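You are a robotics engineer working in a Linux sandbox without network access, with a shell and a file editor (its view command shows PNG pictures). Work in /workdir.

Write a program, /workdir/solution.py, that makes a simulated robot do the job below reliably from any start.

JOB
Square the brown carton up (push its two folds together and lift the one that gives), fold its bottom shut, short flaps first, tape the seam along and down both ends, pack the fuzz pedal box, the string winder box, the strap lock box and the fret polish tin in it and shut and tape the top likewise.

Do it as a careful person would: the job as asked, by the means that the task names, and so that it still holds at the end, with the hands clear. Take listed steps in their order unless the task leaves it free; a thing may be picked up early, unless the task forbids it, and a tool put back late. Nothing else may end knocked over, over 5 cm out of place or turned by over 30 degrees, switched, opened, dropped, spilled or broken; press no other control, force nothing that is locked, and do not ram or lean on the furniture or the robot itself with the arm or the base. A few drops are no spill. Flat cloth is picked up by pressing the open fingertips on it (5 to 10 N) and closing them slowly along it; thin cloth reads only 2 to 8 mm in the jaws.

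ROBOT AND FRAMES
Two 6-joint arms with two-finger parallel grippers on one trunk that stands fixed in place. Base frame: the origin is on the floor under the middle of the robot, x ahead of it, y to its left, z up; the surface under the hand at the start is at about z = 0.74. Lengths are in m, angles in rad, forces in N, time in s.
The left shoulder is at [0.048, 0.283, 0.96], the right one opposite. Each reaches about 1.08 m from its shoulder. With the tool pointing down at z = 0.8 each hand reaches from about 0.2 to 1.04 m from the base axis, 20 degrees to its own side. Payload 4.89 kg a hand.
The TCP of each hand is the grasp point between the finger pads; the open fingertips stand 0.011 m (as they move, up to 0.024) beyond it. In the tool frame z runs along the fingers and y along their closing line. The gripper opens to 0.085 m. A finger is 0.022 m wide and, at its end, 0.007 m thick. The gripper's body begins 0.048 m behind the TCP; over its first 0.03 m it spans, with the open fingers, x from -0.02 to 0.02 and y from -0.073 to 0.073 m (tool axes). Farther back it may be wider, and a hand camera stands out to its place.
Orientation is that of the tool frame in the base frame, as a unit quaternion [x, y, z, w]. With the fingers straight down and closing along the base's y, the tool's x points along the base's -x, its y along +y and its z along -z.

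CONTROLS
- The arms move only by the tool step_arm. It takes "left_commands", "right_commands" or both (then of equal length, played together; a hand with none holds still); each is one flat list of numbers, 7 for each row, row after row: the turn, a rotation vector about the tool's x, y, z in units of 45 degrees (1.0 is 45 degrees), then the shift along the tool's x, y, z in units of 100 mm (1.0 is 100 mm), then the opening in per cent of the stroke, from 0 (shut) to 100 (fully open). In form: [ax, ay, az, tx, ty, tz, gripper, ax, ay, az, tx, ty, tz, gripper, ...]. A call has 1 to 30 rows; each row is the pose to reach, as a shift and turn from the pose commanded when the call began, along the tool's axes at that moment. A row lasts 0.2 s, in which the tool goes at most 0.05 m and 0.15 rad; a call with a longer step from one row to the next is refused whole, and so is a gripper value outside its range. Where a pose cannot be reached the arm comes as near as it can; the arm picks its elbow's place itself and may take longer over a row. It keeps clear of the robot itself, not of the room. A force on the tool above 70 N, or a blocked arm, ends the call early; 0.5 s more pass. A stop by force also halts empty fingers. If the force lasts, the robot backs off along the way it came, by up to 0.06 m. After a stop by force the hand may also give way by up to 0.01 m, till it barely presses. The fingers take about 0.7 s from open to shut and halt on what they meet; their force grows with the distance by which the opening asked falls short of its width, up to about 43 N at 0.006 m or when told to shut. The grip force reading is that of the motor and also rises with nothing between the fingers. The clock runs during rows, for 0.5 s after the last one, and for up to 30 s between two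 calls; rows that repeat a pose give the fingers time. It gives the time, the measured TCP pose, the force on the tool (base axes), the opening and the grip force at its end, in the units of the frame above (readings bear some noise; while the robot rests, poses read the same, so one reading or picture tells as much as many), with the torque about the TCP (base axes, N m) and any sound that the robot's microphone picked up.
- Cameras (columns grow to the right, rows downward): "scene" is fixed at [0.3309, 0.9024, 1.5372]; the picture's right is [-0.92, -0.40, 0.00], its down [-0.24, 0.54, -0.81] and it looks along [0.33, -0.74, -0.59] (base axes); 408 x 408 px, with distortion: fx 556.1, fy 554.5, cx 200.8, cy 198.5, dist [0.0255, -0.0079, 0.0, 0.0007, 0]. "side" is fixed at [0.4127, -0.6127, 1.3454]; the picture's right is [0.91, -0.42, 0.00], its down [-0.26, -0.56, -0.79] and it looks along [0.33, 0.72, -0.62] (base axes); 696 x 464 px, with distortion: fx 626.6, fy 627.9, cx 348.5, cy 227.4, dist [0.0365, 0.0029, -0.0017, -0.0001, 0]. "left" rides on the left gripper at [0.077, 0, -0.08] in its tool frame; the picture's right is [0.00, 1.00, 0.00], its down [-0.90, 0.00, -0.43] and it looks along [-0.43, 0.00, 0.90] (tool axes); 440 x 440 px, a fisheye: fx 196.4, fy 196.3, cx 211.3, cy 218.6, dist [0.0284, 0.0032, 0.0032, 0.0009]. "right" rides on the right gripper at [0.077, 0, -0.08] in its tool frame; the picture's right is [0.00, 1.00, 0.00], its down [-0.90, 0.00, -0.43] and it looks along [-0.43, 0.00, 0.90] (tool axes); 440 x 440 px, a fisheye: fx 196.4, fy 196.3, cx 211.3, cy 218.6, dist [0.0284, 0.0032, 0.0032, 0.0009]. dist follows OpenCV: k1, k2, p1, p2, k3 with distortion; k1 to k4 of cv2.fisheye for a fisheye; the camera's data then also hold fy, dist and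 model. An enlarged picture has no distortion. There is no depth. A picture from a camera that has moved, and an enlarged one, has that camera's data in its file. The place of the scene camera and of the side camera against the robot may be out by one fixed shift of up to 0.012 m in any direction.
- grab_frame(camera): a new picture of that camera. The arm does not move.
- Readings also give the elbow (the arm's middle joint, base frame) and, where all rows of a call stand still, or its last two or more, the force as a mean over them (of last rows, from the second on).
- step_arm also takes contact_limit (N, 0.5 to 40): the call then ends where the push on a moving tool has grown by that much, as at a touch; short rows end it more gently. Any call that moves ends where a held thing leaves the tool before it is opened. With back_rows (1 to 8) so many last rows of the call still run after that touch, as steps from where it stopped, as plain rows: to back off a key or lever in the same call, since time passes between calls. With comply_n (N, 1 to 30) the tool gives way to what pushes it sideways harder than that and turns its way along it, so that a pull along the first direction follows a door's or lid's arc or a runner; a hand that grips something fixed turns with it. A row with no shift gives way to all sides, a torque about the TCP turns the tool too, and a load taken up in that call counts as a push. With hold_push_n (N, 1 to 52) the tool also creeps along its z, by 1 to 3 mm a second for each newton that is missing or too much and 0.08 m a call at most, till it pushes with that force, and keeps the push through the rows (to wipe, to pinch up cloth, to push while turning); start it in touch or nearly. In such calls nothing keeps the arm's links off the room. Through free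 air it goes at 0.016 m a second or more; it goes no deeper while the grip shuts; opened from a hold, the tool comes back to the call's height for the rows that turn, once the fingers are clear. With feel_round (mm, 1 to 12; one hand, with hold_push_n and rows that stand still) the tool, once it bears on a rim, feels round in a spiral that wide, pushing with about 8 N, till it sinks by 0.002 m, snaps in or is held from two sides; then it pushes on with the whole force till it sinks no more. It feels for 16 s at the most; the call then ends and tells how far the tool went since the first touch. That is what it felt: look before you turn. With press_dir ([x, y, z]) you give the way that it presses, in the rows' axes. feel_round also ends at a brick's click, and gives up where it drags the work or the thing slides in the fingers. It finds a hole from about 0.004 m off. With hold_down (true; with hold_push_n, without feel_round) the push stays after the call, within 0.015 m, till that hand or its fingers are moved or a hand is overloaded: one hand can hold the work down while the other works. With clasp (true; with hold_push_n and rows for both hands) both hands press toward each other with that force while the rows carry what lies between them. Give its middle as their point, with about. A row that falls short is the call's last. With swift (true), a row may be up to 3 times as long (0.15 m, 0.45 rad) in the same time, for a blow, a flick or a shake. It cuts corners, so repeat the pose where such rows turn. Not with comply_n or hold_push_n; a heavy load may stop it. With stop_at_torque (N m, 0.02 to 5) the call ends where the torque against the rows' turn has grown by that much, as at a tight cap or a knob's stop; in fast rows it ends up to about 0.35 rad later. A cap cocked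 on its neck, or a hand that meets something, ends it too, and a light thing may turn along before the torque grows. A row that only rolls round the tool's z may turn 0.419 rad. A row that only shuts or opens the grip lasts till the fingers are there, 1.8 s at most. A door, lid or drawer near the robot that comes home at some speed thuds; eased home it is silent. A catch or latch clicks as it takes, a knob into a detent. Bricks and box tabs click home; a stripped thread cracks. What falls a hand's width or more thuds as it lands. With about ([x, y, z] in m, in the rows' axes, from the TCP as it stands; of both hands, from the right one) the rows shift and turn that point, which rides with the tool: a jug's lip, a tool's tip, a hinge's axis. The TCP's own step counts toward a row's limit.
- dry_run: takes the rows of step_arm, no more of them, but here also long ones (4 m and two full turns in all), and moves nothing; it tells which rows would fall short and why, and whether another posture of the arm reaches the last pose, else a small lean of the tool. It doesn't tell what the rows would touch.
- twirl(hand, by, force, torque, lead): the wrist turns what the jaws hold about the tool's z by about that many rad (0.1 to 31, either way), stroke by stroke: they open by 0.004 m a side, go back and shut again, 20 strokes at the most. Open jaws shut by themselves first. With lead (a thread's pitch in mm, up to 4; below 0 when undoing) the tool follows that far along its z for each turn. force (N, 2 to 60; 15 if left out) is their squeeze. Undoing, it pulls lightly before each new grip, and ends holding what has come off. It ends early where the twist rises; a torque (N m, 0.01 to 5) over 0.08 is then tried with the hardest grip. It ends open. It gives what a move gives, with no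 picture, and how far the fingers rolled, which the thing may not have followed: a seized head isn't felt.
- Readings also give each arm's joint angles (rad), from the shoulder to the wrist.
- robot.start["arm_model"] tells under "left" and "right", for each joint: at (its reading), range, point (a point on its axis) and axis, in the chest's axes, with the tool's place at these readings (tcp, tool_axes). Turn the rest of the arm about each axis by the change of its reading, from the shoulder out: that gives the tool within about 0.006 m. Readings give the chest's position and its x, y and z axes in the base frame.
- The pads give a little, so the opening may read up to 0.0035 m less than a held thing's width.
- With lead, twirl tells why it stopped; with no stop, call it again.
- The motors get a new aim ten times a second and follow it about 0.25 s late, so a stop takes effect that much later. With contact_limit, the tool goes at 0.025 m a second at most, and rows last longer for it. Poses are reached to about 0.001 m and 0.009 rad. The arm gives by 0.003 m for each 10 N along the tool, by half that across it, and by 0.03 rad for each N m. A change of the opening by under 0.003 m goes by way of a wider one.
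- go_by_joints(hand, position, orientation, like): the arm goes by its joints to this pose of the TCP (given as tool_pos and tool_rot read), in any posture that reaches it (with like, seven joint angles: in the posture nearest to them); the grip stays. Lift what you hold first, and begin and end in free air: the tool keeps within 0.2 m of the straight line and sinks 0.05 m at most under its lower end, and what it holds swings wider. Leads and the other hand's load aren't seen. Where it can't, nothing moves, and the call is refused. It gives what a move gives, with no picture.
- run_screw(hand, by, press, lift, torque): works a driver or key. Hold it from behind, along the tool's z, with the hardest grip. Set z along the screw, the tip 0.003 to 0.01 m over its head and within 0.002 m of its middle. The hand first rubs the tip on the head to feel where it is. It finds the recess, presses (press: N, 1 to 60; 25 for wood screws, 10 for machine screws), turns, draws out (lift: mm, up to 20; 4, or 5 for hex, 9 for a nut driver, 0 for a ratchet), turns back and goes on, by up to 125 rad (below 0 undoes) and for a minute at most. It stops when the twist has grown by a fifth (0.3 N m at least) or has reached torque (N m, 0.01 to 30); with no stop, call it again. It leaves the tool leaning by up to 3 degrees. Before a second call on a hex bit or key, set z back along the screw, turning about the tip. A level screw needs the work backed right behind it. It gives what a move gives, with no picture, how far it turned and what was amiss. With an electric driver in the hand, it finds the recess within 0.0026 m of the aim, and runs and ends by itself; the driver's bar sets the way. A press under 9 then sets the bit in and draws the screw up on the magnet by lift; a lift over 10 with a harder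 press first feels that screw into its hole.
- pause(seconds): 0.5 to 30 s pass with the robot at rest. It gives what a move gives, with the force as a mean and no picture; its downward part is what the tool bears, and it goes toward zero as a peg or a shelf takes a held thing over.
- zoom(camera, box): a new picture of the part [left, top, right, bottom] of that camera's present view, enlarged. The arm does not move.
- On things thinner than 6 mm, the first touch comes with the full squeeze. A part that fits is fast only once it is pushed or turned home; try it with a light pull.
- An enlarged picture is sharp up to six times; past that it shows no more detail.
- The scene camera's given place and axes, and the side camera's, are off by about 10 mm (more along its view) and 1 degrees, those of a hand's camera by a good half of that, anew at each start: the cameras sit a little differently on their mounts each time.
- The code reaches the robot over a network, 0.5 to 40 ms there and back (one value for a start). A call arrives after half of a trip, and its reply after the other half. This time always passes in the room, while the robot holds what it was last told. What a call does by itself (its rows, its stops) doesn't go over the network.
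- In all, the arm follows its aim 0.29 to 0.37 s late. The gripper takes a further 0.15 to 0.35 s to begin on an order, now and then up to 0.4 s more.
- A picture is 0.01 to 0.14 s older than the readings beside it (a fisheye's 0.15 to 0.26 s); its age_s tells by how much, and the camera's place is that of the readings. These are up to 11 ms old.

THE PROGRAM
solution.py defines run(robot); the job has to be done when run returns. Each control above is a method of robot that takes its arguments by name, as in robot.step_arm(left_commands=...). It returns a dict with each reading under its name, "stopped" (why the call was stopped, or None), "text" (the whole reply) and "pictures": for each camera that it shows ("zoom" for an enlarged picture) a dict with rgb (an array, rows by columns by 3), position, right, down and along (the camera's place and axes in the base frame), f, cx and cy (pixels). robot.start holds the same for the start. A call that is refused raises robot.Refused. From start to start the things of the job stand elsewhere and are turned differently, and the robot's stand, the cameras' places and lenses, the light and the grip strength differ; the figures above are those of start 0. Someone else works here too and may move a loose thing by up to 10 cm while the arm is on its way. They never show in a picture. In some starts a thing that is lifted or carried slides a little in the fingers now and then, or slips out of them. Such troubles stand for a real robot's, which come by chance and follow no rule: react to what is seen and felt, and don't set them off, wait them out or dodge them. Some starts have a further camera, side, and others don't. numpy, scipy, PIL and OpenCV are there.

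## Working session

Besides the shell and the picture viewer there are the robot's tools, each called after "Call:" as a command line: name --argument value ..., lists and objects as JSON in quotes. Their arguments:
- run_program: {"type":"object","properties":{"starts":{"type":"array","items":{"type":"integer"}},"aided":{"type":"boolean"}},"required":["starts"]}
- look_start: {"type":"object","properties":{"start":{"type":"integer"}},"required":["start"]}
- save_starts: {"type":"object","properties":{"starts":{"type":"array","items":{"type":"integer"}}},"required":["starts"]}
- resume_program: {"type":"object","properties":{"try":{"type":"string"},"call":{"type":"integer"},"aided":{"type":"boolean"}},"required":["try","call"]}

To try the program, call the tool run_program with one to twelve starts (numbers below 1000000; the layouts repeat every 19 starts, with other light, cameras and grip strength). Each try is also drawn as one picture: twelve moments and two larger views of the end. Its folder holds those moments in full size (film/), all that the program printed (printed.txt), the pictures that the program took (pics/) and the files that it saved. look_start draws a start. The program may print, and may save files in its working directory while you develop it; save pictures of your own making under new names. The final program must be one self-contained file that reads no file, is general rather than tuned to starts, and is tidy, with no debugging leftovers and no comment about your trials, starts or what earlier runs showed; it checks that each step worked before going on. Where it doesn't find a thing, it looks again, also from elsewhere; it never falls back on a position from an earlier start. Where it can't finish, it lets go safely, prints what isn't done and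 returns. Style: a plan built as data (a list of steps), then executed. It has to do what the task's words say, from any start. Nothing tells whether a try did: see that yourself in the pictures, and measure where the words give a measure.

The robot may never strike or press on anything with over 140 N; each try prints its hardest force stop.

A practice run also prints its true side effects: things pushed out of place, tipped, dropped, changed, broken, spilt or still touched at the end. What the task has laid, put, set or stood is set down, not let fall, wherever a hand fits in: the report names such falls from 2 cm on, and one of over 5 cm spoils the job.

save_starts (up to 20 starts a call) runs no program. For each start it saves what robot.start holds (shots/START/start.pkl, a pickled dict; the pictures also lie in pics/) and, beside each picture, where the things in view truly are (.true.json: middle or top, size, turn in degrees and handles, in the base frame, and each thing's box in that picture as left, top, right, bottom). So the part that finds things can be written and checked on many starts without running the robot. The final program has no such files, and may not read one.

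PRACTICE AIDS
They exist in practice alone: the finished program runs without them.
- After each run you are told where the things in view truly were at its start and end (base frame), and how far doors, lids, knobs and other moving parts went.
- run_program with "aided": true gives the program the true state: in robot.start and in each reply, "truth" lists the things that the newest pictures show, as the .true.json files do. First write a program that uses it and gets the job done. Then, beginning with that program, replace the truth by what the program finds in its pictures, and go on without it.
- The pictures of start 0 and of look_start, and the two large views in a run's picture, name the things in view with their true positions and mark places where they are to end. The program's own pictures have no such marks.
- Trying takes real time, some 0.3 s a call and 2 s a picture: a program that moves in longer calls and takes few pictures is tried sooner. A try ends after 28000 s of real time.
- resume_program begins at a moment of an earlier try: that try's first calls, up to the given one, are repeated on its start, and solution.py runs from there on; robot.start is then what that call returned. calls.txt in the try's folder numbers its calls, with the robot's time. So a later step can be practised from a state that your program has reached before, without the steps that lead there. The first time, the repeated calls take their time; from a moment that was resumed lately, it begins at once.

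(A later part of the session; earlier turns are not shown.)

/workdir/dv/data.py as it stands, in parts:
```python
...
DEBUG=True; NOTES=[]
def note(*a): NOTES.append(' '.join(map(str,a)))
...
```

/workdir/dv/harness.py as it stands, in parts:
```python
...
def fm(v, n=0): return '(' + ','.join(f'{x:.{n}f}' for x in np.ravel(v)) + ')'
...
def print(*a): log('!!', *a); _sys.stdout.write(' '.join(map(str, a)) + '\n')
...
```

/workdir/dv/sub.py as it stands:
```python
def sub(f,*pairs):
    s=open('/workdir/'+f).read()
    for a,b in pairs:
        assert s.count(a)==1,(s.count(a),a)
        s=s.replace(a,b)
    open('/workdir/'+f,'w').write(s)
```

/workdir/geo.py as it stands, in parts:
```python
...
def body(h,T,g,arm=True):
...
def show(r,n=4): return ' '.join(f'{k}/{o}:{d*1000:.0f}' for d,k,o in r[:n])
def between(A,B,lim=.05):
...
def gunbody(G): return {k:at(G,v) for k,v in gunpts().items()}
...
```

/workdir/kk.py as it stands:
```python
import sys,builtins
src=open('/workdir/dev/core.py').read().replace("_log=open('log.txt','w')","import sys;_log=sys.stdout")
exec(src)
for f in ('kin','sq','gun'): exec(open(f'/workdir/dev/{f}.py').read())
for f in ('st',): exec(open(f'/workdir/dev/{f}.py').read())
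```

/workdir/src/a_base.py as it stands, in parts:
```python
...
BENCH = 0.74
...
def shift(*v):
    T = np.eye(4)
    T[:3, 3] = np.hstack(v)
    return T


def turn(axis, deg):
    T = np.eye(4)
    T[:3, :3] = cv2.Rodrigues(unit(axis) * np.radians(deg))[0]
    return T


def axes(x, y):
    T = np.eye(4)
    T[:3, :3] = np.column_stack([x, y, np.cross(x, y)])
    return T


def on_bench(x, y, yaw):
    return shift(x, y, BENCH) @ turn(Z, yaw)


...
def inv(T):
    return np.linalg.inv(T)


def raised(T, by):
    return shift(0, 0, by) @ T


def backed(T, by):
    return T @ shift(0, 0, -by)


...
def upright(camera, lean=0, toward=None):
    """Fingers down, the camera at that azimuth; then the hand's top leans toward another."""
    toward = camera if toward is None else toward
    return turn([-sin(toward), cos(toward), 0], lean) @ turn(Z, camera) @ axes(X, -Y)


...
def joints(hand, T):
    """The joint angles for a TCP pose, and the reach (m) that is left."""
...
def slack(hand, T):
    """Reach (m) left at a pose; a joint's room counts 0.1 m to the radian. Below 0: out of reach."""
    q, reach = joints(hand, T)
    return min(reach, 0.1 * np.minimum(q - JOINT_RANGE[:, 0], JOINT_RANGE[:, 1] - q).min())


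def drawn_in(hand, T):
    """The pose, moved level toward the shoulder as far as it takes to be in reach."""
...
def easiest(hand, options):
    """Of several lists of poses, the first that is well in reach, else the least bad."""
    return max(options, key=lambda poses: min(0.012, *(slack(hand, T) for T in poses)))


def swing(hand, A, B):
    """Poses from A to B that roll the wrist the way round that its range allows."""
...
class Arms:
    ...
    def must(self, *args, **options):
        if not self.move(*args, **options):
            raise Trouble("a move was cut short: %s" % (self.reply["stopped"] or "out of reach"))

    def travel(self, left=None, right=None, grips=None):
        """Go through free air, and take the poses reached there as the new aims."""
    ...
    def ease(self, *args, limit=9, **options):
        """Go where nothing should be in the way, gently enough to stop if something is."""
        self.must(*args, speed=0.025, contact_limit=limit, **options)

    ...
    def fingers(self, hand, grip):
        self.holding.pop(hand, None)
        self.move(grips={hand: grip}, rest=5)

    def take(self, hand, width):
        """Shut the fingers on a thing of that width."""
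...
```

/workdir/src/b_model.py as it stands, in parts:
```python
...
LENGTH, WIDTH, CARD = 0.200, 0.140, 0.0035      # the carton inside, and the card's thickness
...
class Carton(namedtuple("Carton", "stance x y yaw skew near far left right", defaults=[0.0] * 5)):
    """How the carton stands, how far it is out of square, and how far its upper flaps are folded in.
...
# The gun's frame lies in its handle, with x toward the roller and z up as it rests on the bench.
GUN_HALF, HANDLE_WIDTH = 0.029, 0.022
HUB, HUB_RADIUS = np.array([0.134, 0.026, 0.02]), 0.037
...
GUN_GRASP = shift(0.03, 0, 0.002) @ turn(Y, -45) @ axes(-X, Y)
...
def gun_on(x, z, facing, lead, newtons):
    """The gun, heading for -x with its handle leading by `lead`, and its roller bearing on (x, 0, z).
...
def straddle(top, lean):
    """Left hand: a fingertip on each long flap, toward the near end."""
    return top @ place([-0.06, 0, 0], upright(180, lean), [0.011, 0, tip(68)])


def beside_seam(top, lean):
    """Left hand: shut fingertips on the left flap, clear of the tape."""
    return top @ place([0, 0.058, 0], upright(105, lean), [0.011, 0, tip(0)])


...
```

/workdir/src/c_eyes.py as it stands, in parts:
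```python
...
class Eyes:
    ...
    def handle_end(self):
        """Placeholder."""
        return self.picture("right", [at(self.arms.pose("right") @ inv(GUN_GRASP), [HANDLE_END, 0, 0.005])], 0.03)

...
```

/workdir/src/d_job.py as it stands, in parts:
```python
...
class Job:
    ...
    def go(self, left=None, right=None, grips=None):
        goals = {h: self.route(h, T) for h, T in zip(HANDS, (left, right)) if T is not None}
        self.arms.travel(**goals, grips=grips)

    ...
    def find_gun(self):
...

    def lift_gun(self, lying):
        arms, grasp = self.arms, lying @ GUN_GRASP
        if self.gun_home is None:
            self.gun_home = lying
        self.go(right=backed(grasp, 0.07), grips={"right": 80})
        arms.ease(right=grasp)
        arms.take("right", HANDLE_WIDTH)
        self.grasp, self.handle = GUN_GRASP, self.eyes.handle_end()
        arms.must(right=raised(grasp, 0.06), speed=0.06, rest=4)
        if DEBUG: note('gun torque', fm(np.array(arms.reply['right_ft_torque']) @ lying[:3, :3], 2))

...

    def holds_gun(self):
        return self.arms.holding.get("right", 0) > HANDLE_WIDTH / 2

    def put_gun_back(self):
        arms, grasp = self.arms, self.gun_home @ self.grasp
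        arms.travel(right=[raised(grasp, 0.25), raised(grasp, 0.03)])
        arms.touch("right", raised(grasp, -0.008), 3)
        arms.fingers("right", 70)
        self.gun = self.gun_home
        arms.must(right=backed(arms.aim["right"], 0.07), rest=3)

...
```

```bash
cd /workdir && cat > /tmp/r.py <<'E'
exec(open('/workdir/dv/data.py').read())
import geo
for edge,y in ((.55,-.39),(.55,-.6),(.6,-.43),(.7,-.45),(.7,-.55),(.65,-.65),(.65,-.39)):
    lain=shift(edge-.055,y,BENCH+GUN_HALF)
    A=shift(0.06,0,.14)@lain@GUN_GRASP; B=raised(lain@turn(X,180)@GUN_GRASP,.14)
    way=[A]+swing('right',A,B); low=raised(B,-.15); clear=shift(-.08,0,0)@backed(low,.06); up=raised(clear,.2)
    aside=upright(180,30,-120); aside[:3,3]=[edge+.05,y+.0,1.06]
    G=np.vstack([np.vstack(list(geo.gunbody(T@inv(GUN_GRASP)@turn(X,180)).values())) for T in way])
    print(edge,y,fm([slack('right',T)*1e3 for T in way+[low,clear,up]+swing('right',up,aside)]),fm(G.min(0)-[edge,y,.74],2),fm(G.max(0)-[edge,y,.74],2))
E
python3 /tmp/r.py; sed -n '/^def room/,$p' geo.py | head -24
```

```text
0.55 -0.39 (27,17,9,-2,27,47,18,18,4,45,26,13,-5,14,49,86) (-0.11,-0.08,0.08) (0.25,0.17,0.27)
0.55 -0.6 (36,26,27,-14,23,50,64,31,24,60,33,6,5,33,63,92) (-0.11,-0.08,0.08) (0.25,0.17,0.27)
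0.6 -0.43 (40,30,27,-16,11,32,23,23,11,44,42,23,15,29,62,90) (-0.11,-0.08,0.08) (0.25,0.17,0.27)
0.7 -0.45 (69,59,52,13,-17,3,18,18,16,30,32,-15,34,46,67,90) (-0.11,-0.08,0.08) (0.25,0.17,0.27)
0.7 -0.55 (73,63,59,18,-15,2,19,20,19,52,34,-15,17,37,64,90) (-0.11,-0.08,0.08) (0.25,0.17,0.27)
0.65 -0.65 (68,59,59,17,-15,12,29,27,23,68,38,5,1,32,62,91) (-0.12,-0.08,0.08) (0.25,0.17,0.27)
0.65 -0.39 (55,45,39,-0,-6,15,11,11,13,21,47,2,30,41,69,90) (-0.12,-0.08,0.08) (0.25,0.17,0.27)
def room(dx=0,dy=0):
    R=shift(dx,dy,0)
    return dict(bench=box(R,[.6,-1.2,.70],[1.15,.295,.74]),green=box(R,[.24,.295,.7],[1.15,1,.745]),bits=box(R,[.52,.34,.7],[1.15,1,.765]),
      card=box(R@about([.905,0,.74],Y,30),[.905,-.31,.74],[.93,.12,1.06]))
def clear(parts,obs,lim=0.02,skip=()):
    r=[]
    for k,P in parts.items():
        for n,B in obs.items():
            if (k,n) in skip: continue
            d=sdf(B,P).min()
            if d<lim: r.append((d,k,n))
    return sorted(r)
def show(r,n=4): return ' '.join(f'{k}/{o}:{d*1000:.0f}' for d,k,o in r[:n])
def between(A,B,lim=.05):
    from scipy.spatial import cKDTree
    r=[]
    for k,P in A.items():
        t=cKDTree(P)
        for n,Q in B.items():
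            d=t.query(Q)[0].min()
            if d<lim: r.append((d,k,n))
    return sorted(r)
def path(Ts,n=6):
    return [blend(a,b,s) for a,b in zip(Ts,Ts[1:]) for s in np.linspace(0,1,n,endpoint=False)]+[Ts[-1]]
```

```bash
cd /workdir && cat > /tmp/r.py <<'E'
exec(open('/workdir/dv/data.py').read())
for edge,y in ((.55,-.39),(.55,-.6),(.6,-.43),(.7,-.45),(.7,-.55),(.65,-.65)):
  for yaw in (0,-20):
    for cam in (1,-1):
        lain=shift(edge+.015,y,BENCH+GUN_HALF)@turn(Z,yaw); G=lain@shift(-.025,0,0)@axes(cam*Z,-cam*Y)
        aside=upright(180,30,-120); aside[:3,3]=[edge+.05,y+.0,1.06]
        P=[raised(backed(G,.07),.1),backed(G,.07),G,raised(G,.1)]
        print(edge,y,yaw,cam,fm([slack('right',T)*1e3 for T in P+swing('right',aside,P[0])]),fm(joints('right',G)[0],2))
E
python3 /tmp/r.py
```

```text
0.55 -0.39 0 1 (-9,-9,-9,-9,57,31,8,-5,-0,-9) (-0.47,1.50,2.25,-0.96,1.10,3.14)
0.55 -0.39 0 -1 (15,25,19,12,57,31,8,-5,-0,15) (-0.47,1.50,2.25,-0.96,1.10,0.00)
0.55 -0.39 -20 1 (-9,-9,-9,-9,57,31,11,2,-16,-9) (-0.05,1.43,2.17,-1.11,1.87,3.14)
0.55 -0.39 -20 -1 (13,20,4,-5,57,31,11,2,-16,13) (-0.05,1.43,2.17,-1.11,1.87,0.00)
0.55 -0.6 0 1 (-9,-9,-9,-12,77,54,31,12,8,-9) (-1.11,1.41,2.14,-1.17,0.46,3.14)
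0.55 -0.6 0 -1 (3,3,-2,-12,77,54,31,12,8,3) (-1.11,1.41,2.14,-1.17,0.46,0.00)
0.55 -0.6 -20 1 (-9,-9,-9,-9,76,47,21,5,-16,-9) (-0.86,1.45,2.20,-1.07,1.06,3.14)
0.55 -0.6 -20 -1 (21,35,8,-1,76,47,21,5,-16,21) (-0.86,1.45,2.20,-1.07,1.06,0.00)
0.6 -0.43 0 1 (-9,-9,-9,-9,71,45,24,12,-10,-9) (-0.52,1.42,2.16,-1.14,1.05,3.14)
0.6 -0.43 0 -1 (22,28,2,-8,71,45,24,12,-10,22) (-0.52,1.42,2.16,-1.14,1.05,0.00)
0.6 -0.43 -20 1 (-9,-9,-9,-17,70,44,24,14,-5,-9) (-0.18,1.39,2.10,-1.22,1.74,3.14)
0.6 -0.43 -20 -1 (3,11,-7,-17,70,44,24,14,-5,3) (-0.18,1.39,2.10,-1.22,1.74,0.00)
0.7 -0.45 0 1 (-18,-9,-9,-9,83,72,52,42,25,-18) (-0.43,1.34,1.93,4.84,1.14,3.14)
0.7 -0.45 0 -1 (-18,-9,-7,3,83,72,52,42,25,-18) (-0.43,1.34,1.93,4.84,1.14,0.00)
0.7 -0.45 -20 1 (-9,-18,-9,-9,91,71,52,43,26,-9) (-0.18,1.33,1.88,4.78,1.74,3.14)
0.7 -0.45 -20 -1 (-9,-18,-2,8,91,71,52,43,26,-9) (-0.18,1.33,1.88,4.78,1.74,0.00)
0.7 -0.55 0 1 (-10,-16,-9,-9,79,70,60,48,38,-10) (-0.66,1.33,1.88,4.78,0.91,3.14)
0.7 -0.55 0 -1 (-10,-16,-1,8,79,70,60,48,38,-10) (-0.66,1.33,1.88,4.78,0.91,0.00)
0.7 -0.55 -20 1 (-12,-15,-9,-9,86,77,56,44,27,-12) (-0.43,1.33,1.88,4.79,1.49,3.14)
0.7 -0.55 -20 -1 (-12,-15,-2,7,86,77,56,44,27,-12) (-0.43,1.33,1.88,4.79,1.49,0.00)
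0.65 -0.65 0 1 (-9,-17,-9,-9,77,63,49,37,30,-9) (-0.93,1.33,1.88,4.78,0.64,3.14)
0.65 -0.65 0 -1 (-7,-17,-2,8,77,63,49,37,30,-7) (-0.93,1.33,1.88,4.78,0.64,0.00)
0.65 -0.65 -20 1 (-16,-9,-10,-9,83,75,52,39,25,-16) (-0.73,1.34,1.95,4.86,1.19,3.14)
0.65 -0.65 -20 -1 (-16,-6,-10,0,83,75,52,39,25,-16) (-0.73,1.34,1.95,4.86,1.19,0.00)
```

```bash
cd /workdir && sed -n 90,120p dv/mock.py; sed -n '/^def gunbody/,/^def [a-z]*(/p' geo.py | head -20; cat > /tmp/r.py <<'E'
exec(open('/workdir/dv/data.py').read())
import geo
wall=LENGTH/2+CARD
ST=[(wall+.018,.05,0,13),(wall,-.05,0,13),(wall-.012,0,90,18),(.05,0,90,5),(0,0,90,0),(0,0,90,0),(-.05,0,90,10),(-.092,0,90,26),(-wall,-.009,180,56),(-wall,-.056,180,56),(-wall-.035,-.056,180,45)]
for name,c in (('0b',Carton('flaps',.725,-.065,-13)),('0t',Carton('bottom',.725,-.065,-13)),('12b',Carton('flaps',.731,-.246,-23)),('12t',Carton('bottom',.738,-.264,-23)),('13b',Carton('flaps',.825,-.16,-18)),('4t',Carton('bottom',.675,-.13,-13))):
  top=c.top()
  for pitch,cam in((45,0),(45,180)):
    g=turn(X,180)@GUN_GRASP@turn(Z,cam); out=[];cl=[]
    for k,s in enumerate(ST):
        T=top@gun_on(*s,0)@g; out.append(slack('right',T)*1e3)
        L=easiest('left',[[straddle(top,a)] for a in (35,45,55)])[0] if k<5 else easiest('left',[[beside_seam(top,a)] for a in (45,53,61)])[0]
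        r=geo.between(geo.body('right',T,26),geo.body('left',L,60),.15); cl.append(r[0][0]*1e3 if r else 150)
    print(name,cam,fm(out),fm(cl))
E
python3 /tmp/r.py
```

```text
                obs=dict(room); obs.update({i.name[:6]:(i.pose@shift(0,0,i.size[2]/2),np.array(i.size)/2) for i in items.values() if not(args and getattr(args[0],'name','')==i.name)})
                if held is None: obs.update(roll=(job.gun@shift(.134,.0245,0),np.array([.055,.055,.029])),handle=(job.gun,np.array([.07,.011,.016])))
                for h in moving:
                    for d,a,b in geo.clear(B[h],obs,.006):
                        if not(b=='bench' and a in('pad','roll','roller','plate','handle')) and not(b=='handle' and a=='pad'): note((ln,h[0],a+'/'+b),d)
                    for d,a,b in geo.clear({k:v for k,v in B[h].items() if k not in('roller','plate') and (k!='pad' or step in(Job.pack,Job.push_aside))},dict(enumerate(c.panels())),.004):
                        if step in(Job.pack,Job.push_aside) or 'C' in deep: note((ln,h[0],f'{a}/C{b}'),d)
                if np.linalg.norm(T['left'][:3,3]-T['right'][:3,3])<.7:
                    for d,a,b in geo.between(B['left'],B['right'],.06)[:1]:
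                        if d<.01 or {a,b}&{'w1','w2','w3','knob','fore','body'}: note((ln,'l',a+'/r.'+b),d)
        if bad: print(f'{n:2d} {k:2d} {what[:14]:14s}',' '.join(f'{a}{b}:{c}{v*1000:+.0f}' for (a,b,c),(v,_) in bad.items())[:230])
    return r
if __name__=='__main__':
    ls=range(19) if sys.argv[1]=='all' else eval('['+sys.argv[1]+']')
    for n in ls: r=one(n,sys.argv[2] if len(sys.argv)>2 and sys.argv[2]!='-' else '',eval('['+sys.argv[3]+']') if len(sys.argv)>3 else None)
    print('calls',r.calls,'pics',r.pics,'time',r.time)
def gunbody(G): return {k:at(G,v) for k,v in gunpts().items()}
OFF=[(0,0),(.1,-.05),(0,-.15),(0,-.05),(-.05,-.05),(.05,-.1),(-.05,0),(0,-.1),(-.05,-.15),(0,-.2),(.1,-.1),(.05,-.2),(.05,0)]
def worst(h,f,offs=OFF):
0b 0 (-114,-62,-48,-87,-80,-80,-12,65,42,42,54) (107,80,77,93,89,95,89,87,77,98,71)
0b 180 (-114,-62,-48,-87,-80,-80,-12,16,35,35,13) (107,80,77,93,89,62,47,52,77,95,71)
0t 0 (-85,-39,-21,-59,-52,-52,19,65,42,42,54) (117,88,85,101,98,95,89,87,95,120,86)
0t 180 (-85,-39,-21,-59,-52,-52,19,16,35,35,13) (117,88,85,101,98,62,47,52,79,95,86)
12b 0 (-52,2,16,-24,-18,-18,53,63,40,40,52) (85,67,81,72,68,95,88,94,67,80,66)
12b 180 (-52,2,16,-24,-18,-18,51,22,32,32,10) (85,67,81,72,68,62,46,59,67,80,66)
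12t 0 (-21,27,47,6,14,14,73,62,38,38,50) (85,89,108,93,99,95,88,97,75,92,75)
12t 180 (-21,27,47,6,14,14,54,25,28,28,6) (85,89,108,93,99,62,46,61,75,92,75)
13b 0 (-154,-104,-85,-127,-119,-119,-43,48,35,35,47) (89,64,59,75,72,95,89,87,50,58,55)
13b 180 (-154,-104,-85,-127,-119,-119,-43,27,19,19,-1) (89,64,59,75,72,62,46,52,50,58,55)
4t 0 (-11,37,56,16,23,23,75,64,42,42,53) (95,102,121,111,108,95,89,104,123,125,119)
4t 180 (-11,37,54,16,23,23,50,19,35,35,13) (95,102,121,111,108,62,47,67,85,98,92)
```

```bash
cd /workdir && cat > /tmp/e3.py <<'E'
exec(open('/workdir/dv/sub.py').read())
s=open('src/d_job.py').read()
i=s.index('    def lift_gun('); j=s.index('    def holds_gun')
s=s[:i]+'''    def lift_gun(self):
        arms, gun = self.arms, self.find_gun()
        grasp = (gun if gun[2, 2] > 0 else gun @ turn(X, 180)) @ GUN_GRASP
        if self.gun_home is None:
            self.gun_home = gun
        self.go(right=backed(grasp, 0.07), grips={"right": 80})
        arms.ease(right=grasp)
        arms.take("right", HANDLE_WIDTH)
        self.grasp, self.handle = GUN_GRASP, self.eyes.handle_end()
        arms.must(right=raised(grasp, 0.06), speed=0.06, rest=4)
        if DEBUG: note('gun torque', fm(np.array(arms.reply['right_ft_torque']) @ gun[:3, :3], 2))

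    def change_sides(self, grasps=(turn(X, 180) @ GUN_GRASP, GUN_GRASP)):
        """Have the left hand hold the gun by its roll and turn it, so that the right one gets it from the other side."""
        arms, options = self.arms, []
        for camera in (0, 180):
            on_roll = shift(HUB[0], HUB[1] + 0.04, 0) @ axes(X, Z) @ turn(Z, camera)
            guns = [shift(0.55, -0.05, 1.17) @ turn(X, 45) @ turn(Y, 90 + 45 * np.sign(g[2, 2])) @ shift(-on_roll[:3, 3]) for g in grasps]
            options.append([gun @ on_roll for gun in guns])
        lefts, rights = easiest("left", options), [gun @ grasp for gun, grasp in zip(guns, grasps)]
        arms.travel(left=shift(0, 0.1, 0) @ backed(lefts[0], 0.08), grips={"left": 100})
        arms.travel(right=[drawn_in("right", raised(arms.aim["right"], 0.25)), rights[0]])
        arms.must(left=backed(lefts[0], 0.06))
        arms.ease(left=lefts[0])
        arms.take("left", ROLL_WIDTH)
        arms.fingers("right", 80)
        arms.must(right=backed(rights[0], 0.15))
        arms.must(left=lefts[1], right=backed(rights[1], 0.15))
        arms.must(right=backed(rights[1], 0.06))
        arms.ease(right=rights[1])
        arms.take("right", HANDLE_WIDTH)
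        arms.fingers("left", 100)
        arms.must(left=backed(lefts[1], 0.1))
        arms.travel(left=self.aside("left"))

    def take_gun(self):
        self.lift_gun()
        if self.gun[2, 2] < 0:
            self.change_sides()
            self.put_gun_back()
            self.lift_gun()

'''+s[j:]
open('src/d_job.py','w').write(s)
sub('src/b_model.py',('GUN_HALF, HANDLE_WIDTH = 0.029, 0.022','GUN_HALF, HANDLE_WIDTH, ROLL_WIDTH = 0.029, 0.022, 0.048'))
E
python3 /tmp/e3.py; cat > /tmp/r.py <<'E'
exec(open('/workdir/dv/data.py').read())
import geo
grasps=(turn(X,180)@GUN_GRASP,GUN_GRASP)
for P in ((.55,-.05,1.17),(.6,-.05,1.17),(.65,0,1.2),(.6,-.1,1.2)):
  for camera in (0,180):
    on_roll=shift(HUB[0],HUB[1]+.04,0)@axes(X,Z)@turn(Z,camera)
    guns=[shift(P)@turn(X,45)@turn(Y,90+45*np.sign(g[2,2]))@shift(-on_roll[:3,3]) for g in grasps]
    L=[G@on_roll for G in guns]; R=[G@g for G,g in zip(guns,grasps)]
    print(P,camera,'zL',fm(L[0][:3,2],2),'zR',fm(R[0][:3,2],2),fm(R[1][:3,2],2),fm(R[0][:3,0]-R[1][:3,0],2),'slackL',fm([slack('left',T)*1e3 for T in [backed(L[0],.08)]+L]),fm([joints('left',T)[0][5] for T in L],1),'R',fm([slack('right',T)*1e3 for T in R+[backed(r,.15) for r in R]]),fm(joints('right',R[0])[0][5],1),
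      [geo.show(geo.between(geo.body('left',l,100),geo.body('right',r,80),.1),1) for l,r in zip(L,R)], fm(min(np.vstack(list(geo.gunbody(G).values()))[:,2].min() for G in guns),2))
E
python3 /tmp/r.py
```

```text
(0.55, -0.05, 1.17) 0 zL (0.00,-0.71,-0.71) zR (0.00,0.71,-0.71) (0.00,0.71,-0.71) (2.00,-0.00,0.00) slackL (66,68,68) (-0.4,-1.9) R (0,64,26,69) (3.1) ['pad/pad:85', 'pad/pad:85'] (1.03)
(0.55, -0.05, 1.17) 180 zL (0.00,-0.71,-0.71) zR (0.00,0.71,-0.71) (0.00,0.71,-0.71) (2.00,-0.00,0.00) slackL (40,27,68) (2.8,1.2) R (0,64,26,69) (3.1) ['pad/pad:85', 'pad/pad:85'] (1.03)
(0.6, -0.05, 1.17) 0 zL (0.00,-0.71,-0.71) zR (0.00,0.71,-0.71) (0.00,0.71,-0.71) (2.00,-0.00,0.00) slackL (65,68,68) (-0.4,-2.0) R (-1,64,23,68) (3.1) ['pad/pad:85', 'pad/pad:85'] (1.03)
(0.6, -0.05, 1.17) 180 zL (0.00,-0.71,-0.71) zR (0.00,0.71,-0.71) (0.00,0.71,-0.71) (2.00,-0.00,0.00) slackL (43,30,68) (2.8,1.2) R (-1,64,23,68) (3.1) ['pad/pad:85', 'pad/pad:85'] (1.03)
(0.65, 0, 1.2) 0 zL (0.00,-0.71,-0.71) zR (0.00,0.71,-0.71) (0.00,0.71,-0.71) (2.00,-0.00,0.00) slackL (64,65,65) (-0.5,-2.1) R (-6,64,11,65) (-3.1) ['pad/pad:85', 'pad/pad:85'] (1.06)
(0.65, 0, 1.2) 180 zL (0.00,-0.71,-0.71) zR (0.00,0.71,-0.71) (0.00,0.71,-0.71) (2.00,-0.00,0.00) slackL (56,43,65) (2.6,1.0) R (-6,64,11,65) (-3.1) ['pad/pad:85', 'pad/pad:85'] (1.06)
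(0.6, -0.1, 1.2) 0 zL (0.00,-0.71,-0.71) zR (0.00,0.71,-0.71) (0.00,0.71,-0.71) (2.00,-0.00,0.00) slackL (67,70,70) (-0.3,-1.9) R (11,65,34,71) (2.9) ['pad/pad:85', 'pad/pad:85'] (1.06)
(0.6, -0.1, 1.2) 180 zL (0.00,-0.71,-0.71) zR (0.00,0.71,-0.71) (0.00,0.71,-0.71) (2.00,-0.00,0.00) slackL (32,20,70) (2.8,1.3) R (11,65,34,71) (2.9) ['pad/pad:85', 'pad/pad:85'] (1.06)
```

```bash
cd /workdir && cat > /tmp/r.py <<'E'
exec(open('/workdir/dv/data.py').read())
import geo
grasps=(turn(X,180)@GUN_GRASP,GUN_GRASP)
for P in ((.6,-.05,1.17),(.6,-.12,1.17)):
  for k in (-25,25):
    on_roll=shift(HUB[0],HUB[1]+.04,0)@axes(X,Z)
    guns=[shift(P)@turn(X,45)@turn(Z,k)@turn(Y,90+45*np.sign(g[2,2]))@shift(-on_roll[:3,3]) for g in grasps]
    L=[G@on_roll for G in guns]; R=[G@g for G,g in zip(guns,grasps)]
    print(P,k,'zL',fm(L[0][:3,2],2),'zR',fm(R[0][:3,2],2),'slackL',fm([slack('left',T)*1e3 for T in [backed(L[0],.08)]+L]),fm([joints('left',T)[0][5] for T in L],1),'R',fm([slack('right',T)*1e3 for T in R+[backed(r,.15) for r in R]]),fm([joints('right',r)[0][5] for r in R],1),
      [geo.show(geo.between(geo.body('left',l,100),geo.body('right',r,80),.1),1) for l,r in zip(L,R)], fm(min(np.vstack(list(geo.gunbody(G).values()))[:,2].min() for G in guns),2))
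    A=raised(on_bench(.72,-.45,0)@shift(0,0,.029)@GUN_GRASP,.33); W=swing('right',A,R[0]); print('   ',fm([slack('right',T)*1e3 for T in W]),fm([np.vstack(list(geo.gunbody(T@inv(grasps[0])).values()))[:,2].min() for T in W],2),fm([np.vstack(list(geo.gunbody(T@inv(grasps[0])).values()))[:,0].max() for T in W],2))
E
python3 /tmp/r.py
```

```text
(0.6, -0.05, 1.17) -25 zL (-0.42,-0.64,-0.64) zR (0.00,0.71,-0.71) slackL (44,60,60) (-0.9,-2.4) R (22,64,-3,67) (-2.8,0.4) ['pad/pad:85', 'pad/pad:85'] (1.02)
    (95,100,91,82,68,22) (1.05,1.04,1.04,1.04,1.05,1.05) (0.92,0.86,0.81,0.76,0.71,0.71)
(0.6, -0.05, 1.17) 25 zL (0.42,-0.64,-0.64) zR (0.00,0.71,-0.71) slackL (91,96,96) (-0.0,-1.6) R (37,64,60,68) (2.7,-0.6) ['pad/pad:85', 'pad/pad:85'] (1.02)
    (99,102,93,83,73,37) (1.04,1.01,0.98,0.96,0.97,1.02) (0.96,0.93,0.87,0.78,0.75,0.77)
(0.6, -0.12, 1.17) -25 zL (-0.42,-0.64,-0.64) zR (0.00,0.71,-0.71) slackL (28,57,57) (-0.7,-2.3) R (5,65,1,72) (-3.0,0.2) ['pad/pad:85', 'pad/pad:85'] (1.02)
    (95,98,89,80,55,5) (1.05,1.04,1.04,1.04,1.05,1.05) (0.92,0.86,0.81,0.76,0.71,0.71)
(0.6, -0.12, 1.17) 25 zL (0.42,-0.64,-0.64) zR (0.00,0.71,-0.71) slackL (100,105,105) (0.0,-1.5) R (53,67,59,73) (2.5,-0.8) ['pad/pad:85', 'pad/pad:85'] (1.02)
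    (99,100,90,81,73,53) (1.04,1.01,0.98,0.96,0.97,1.02) (0.96,0.93,0.87,0.78,0.75,0.77)
```

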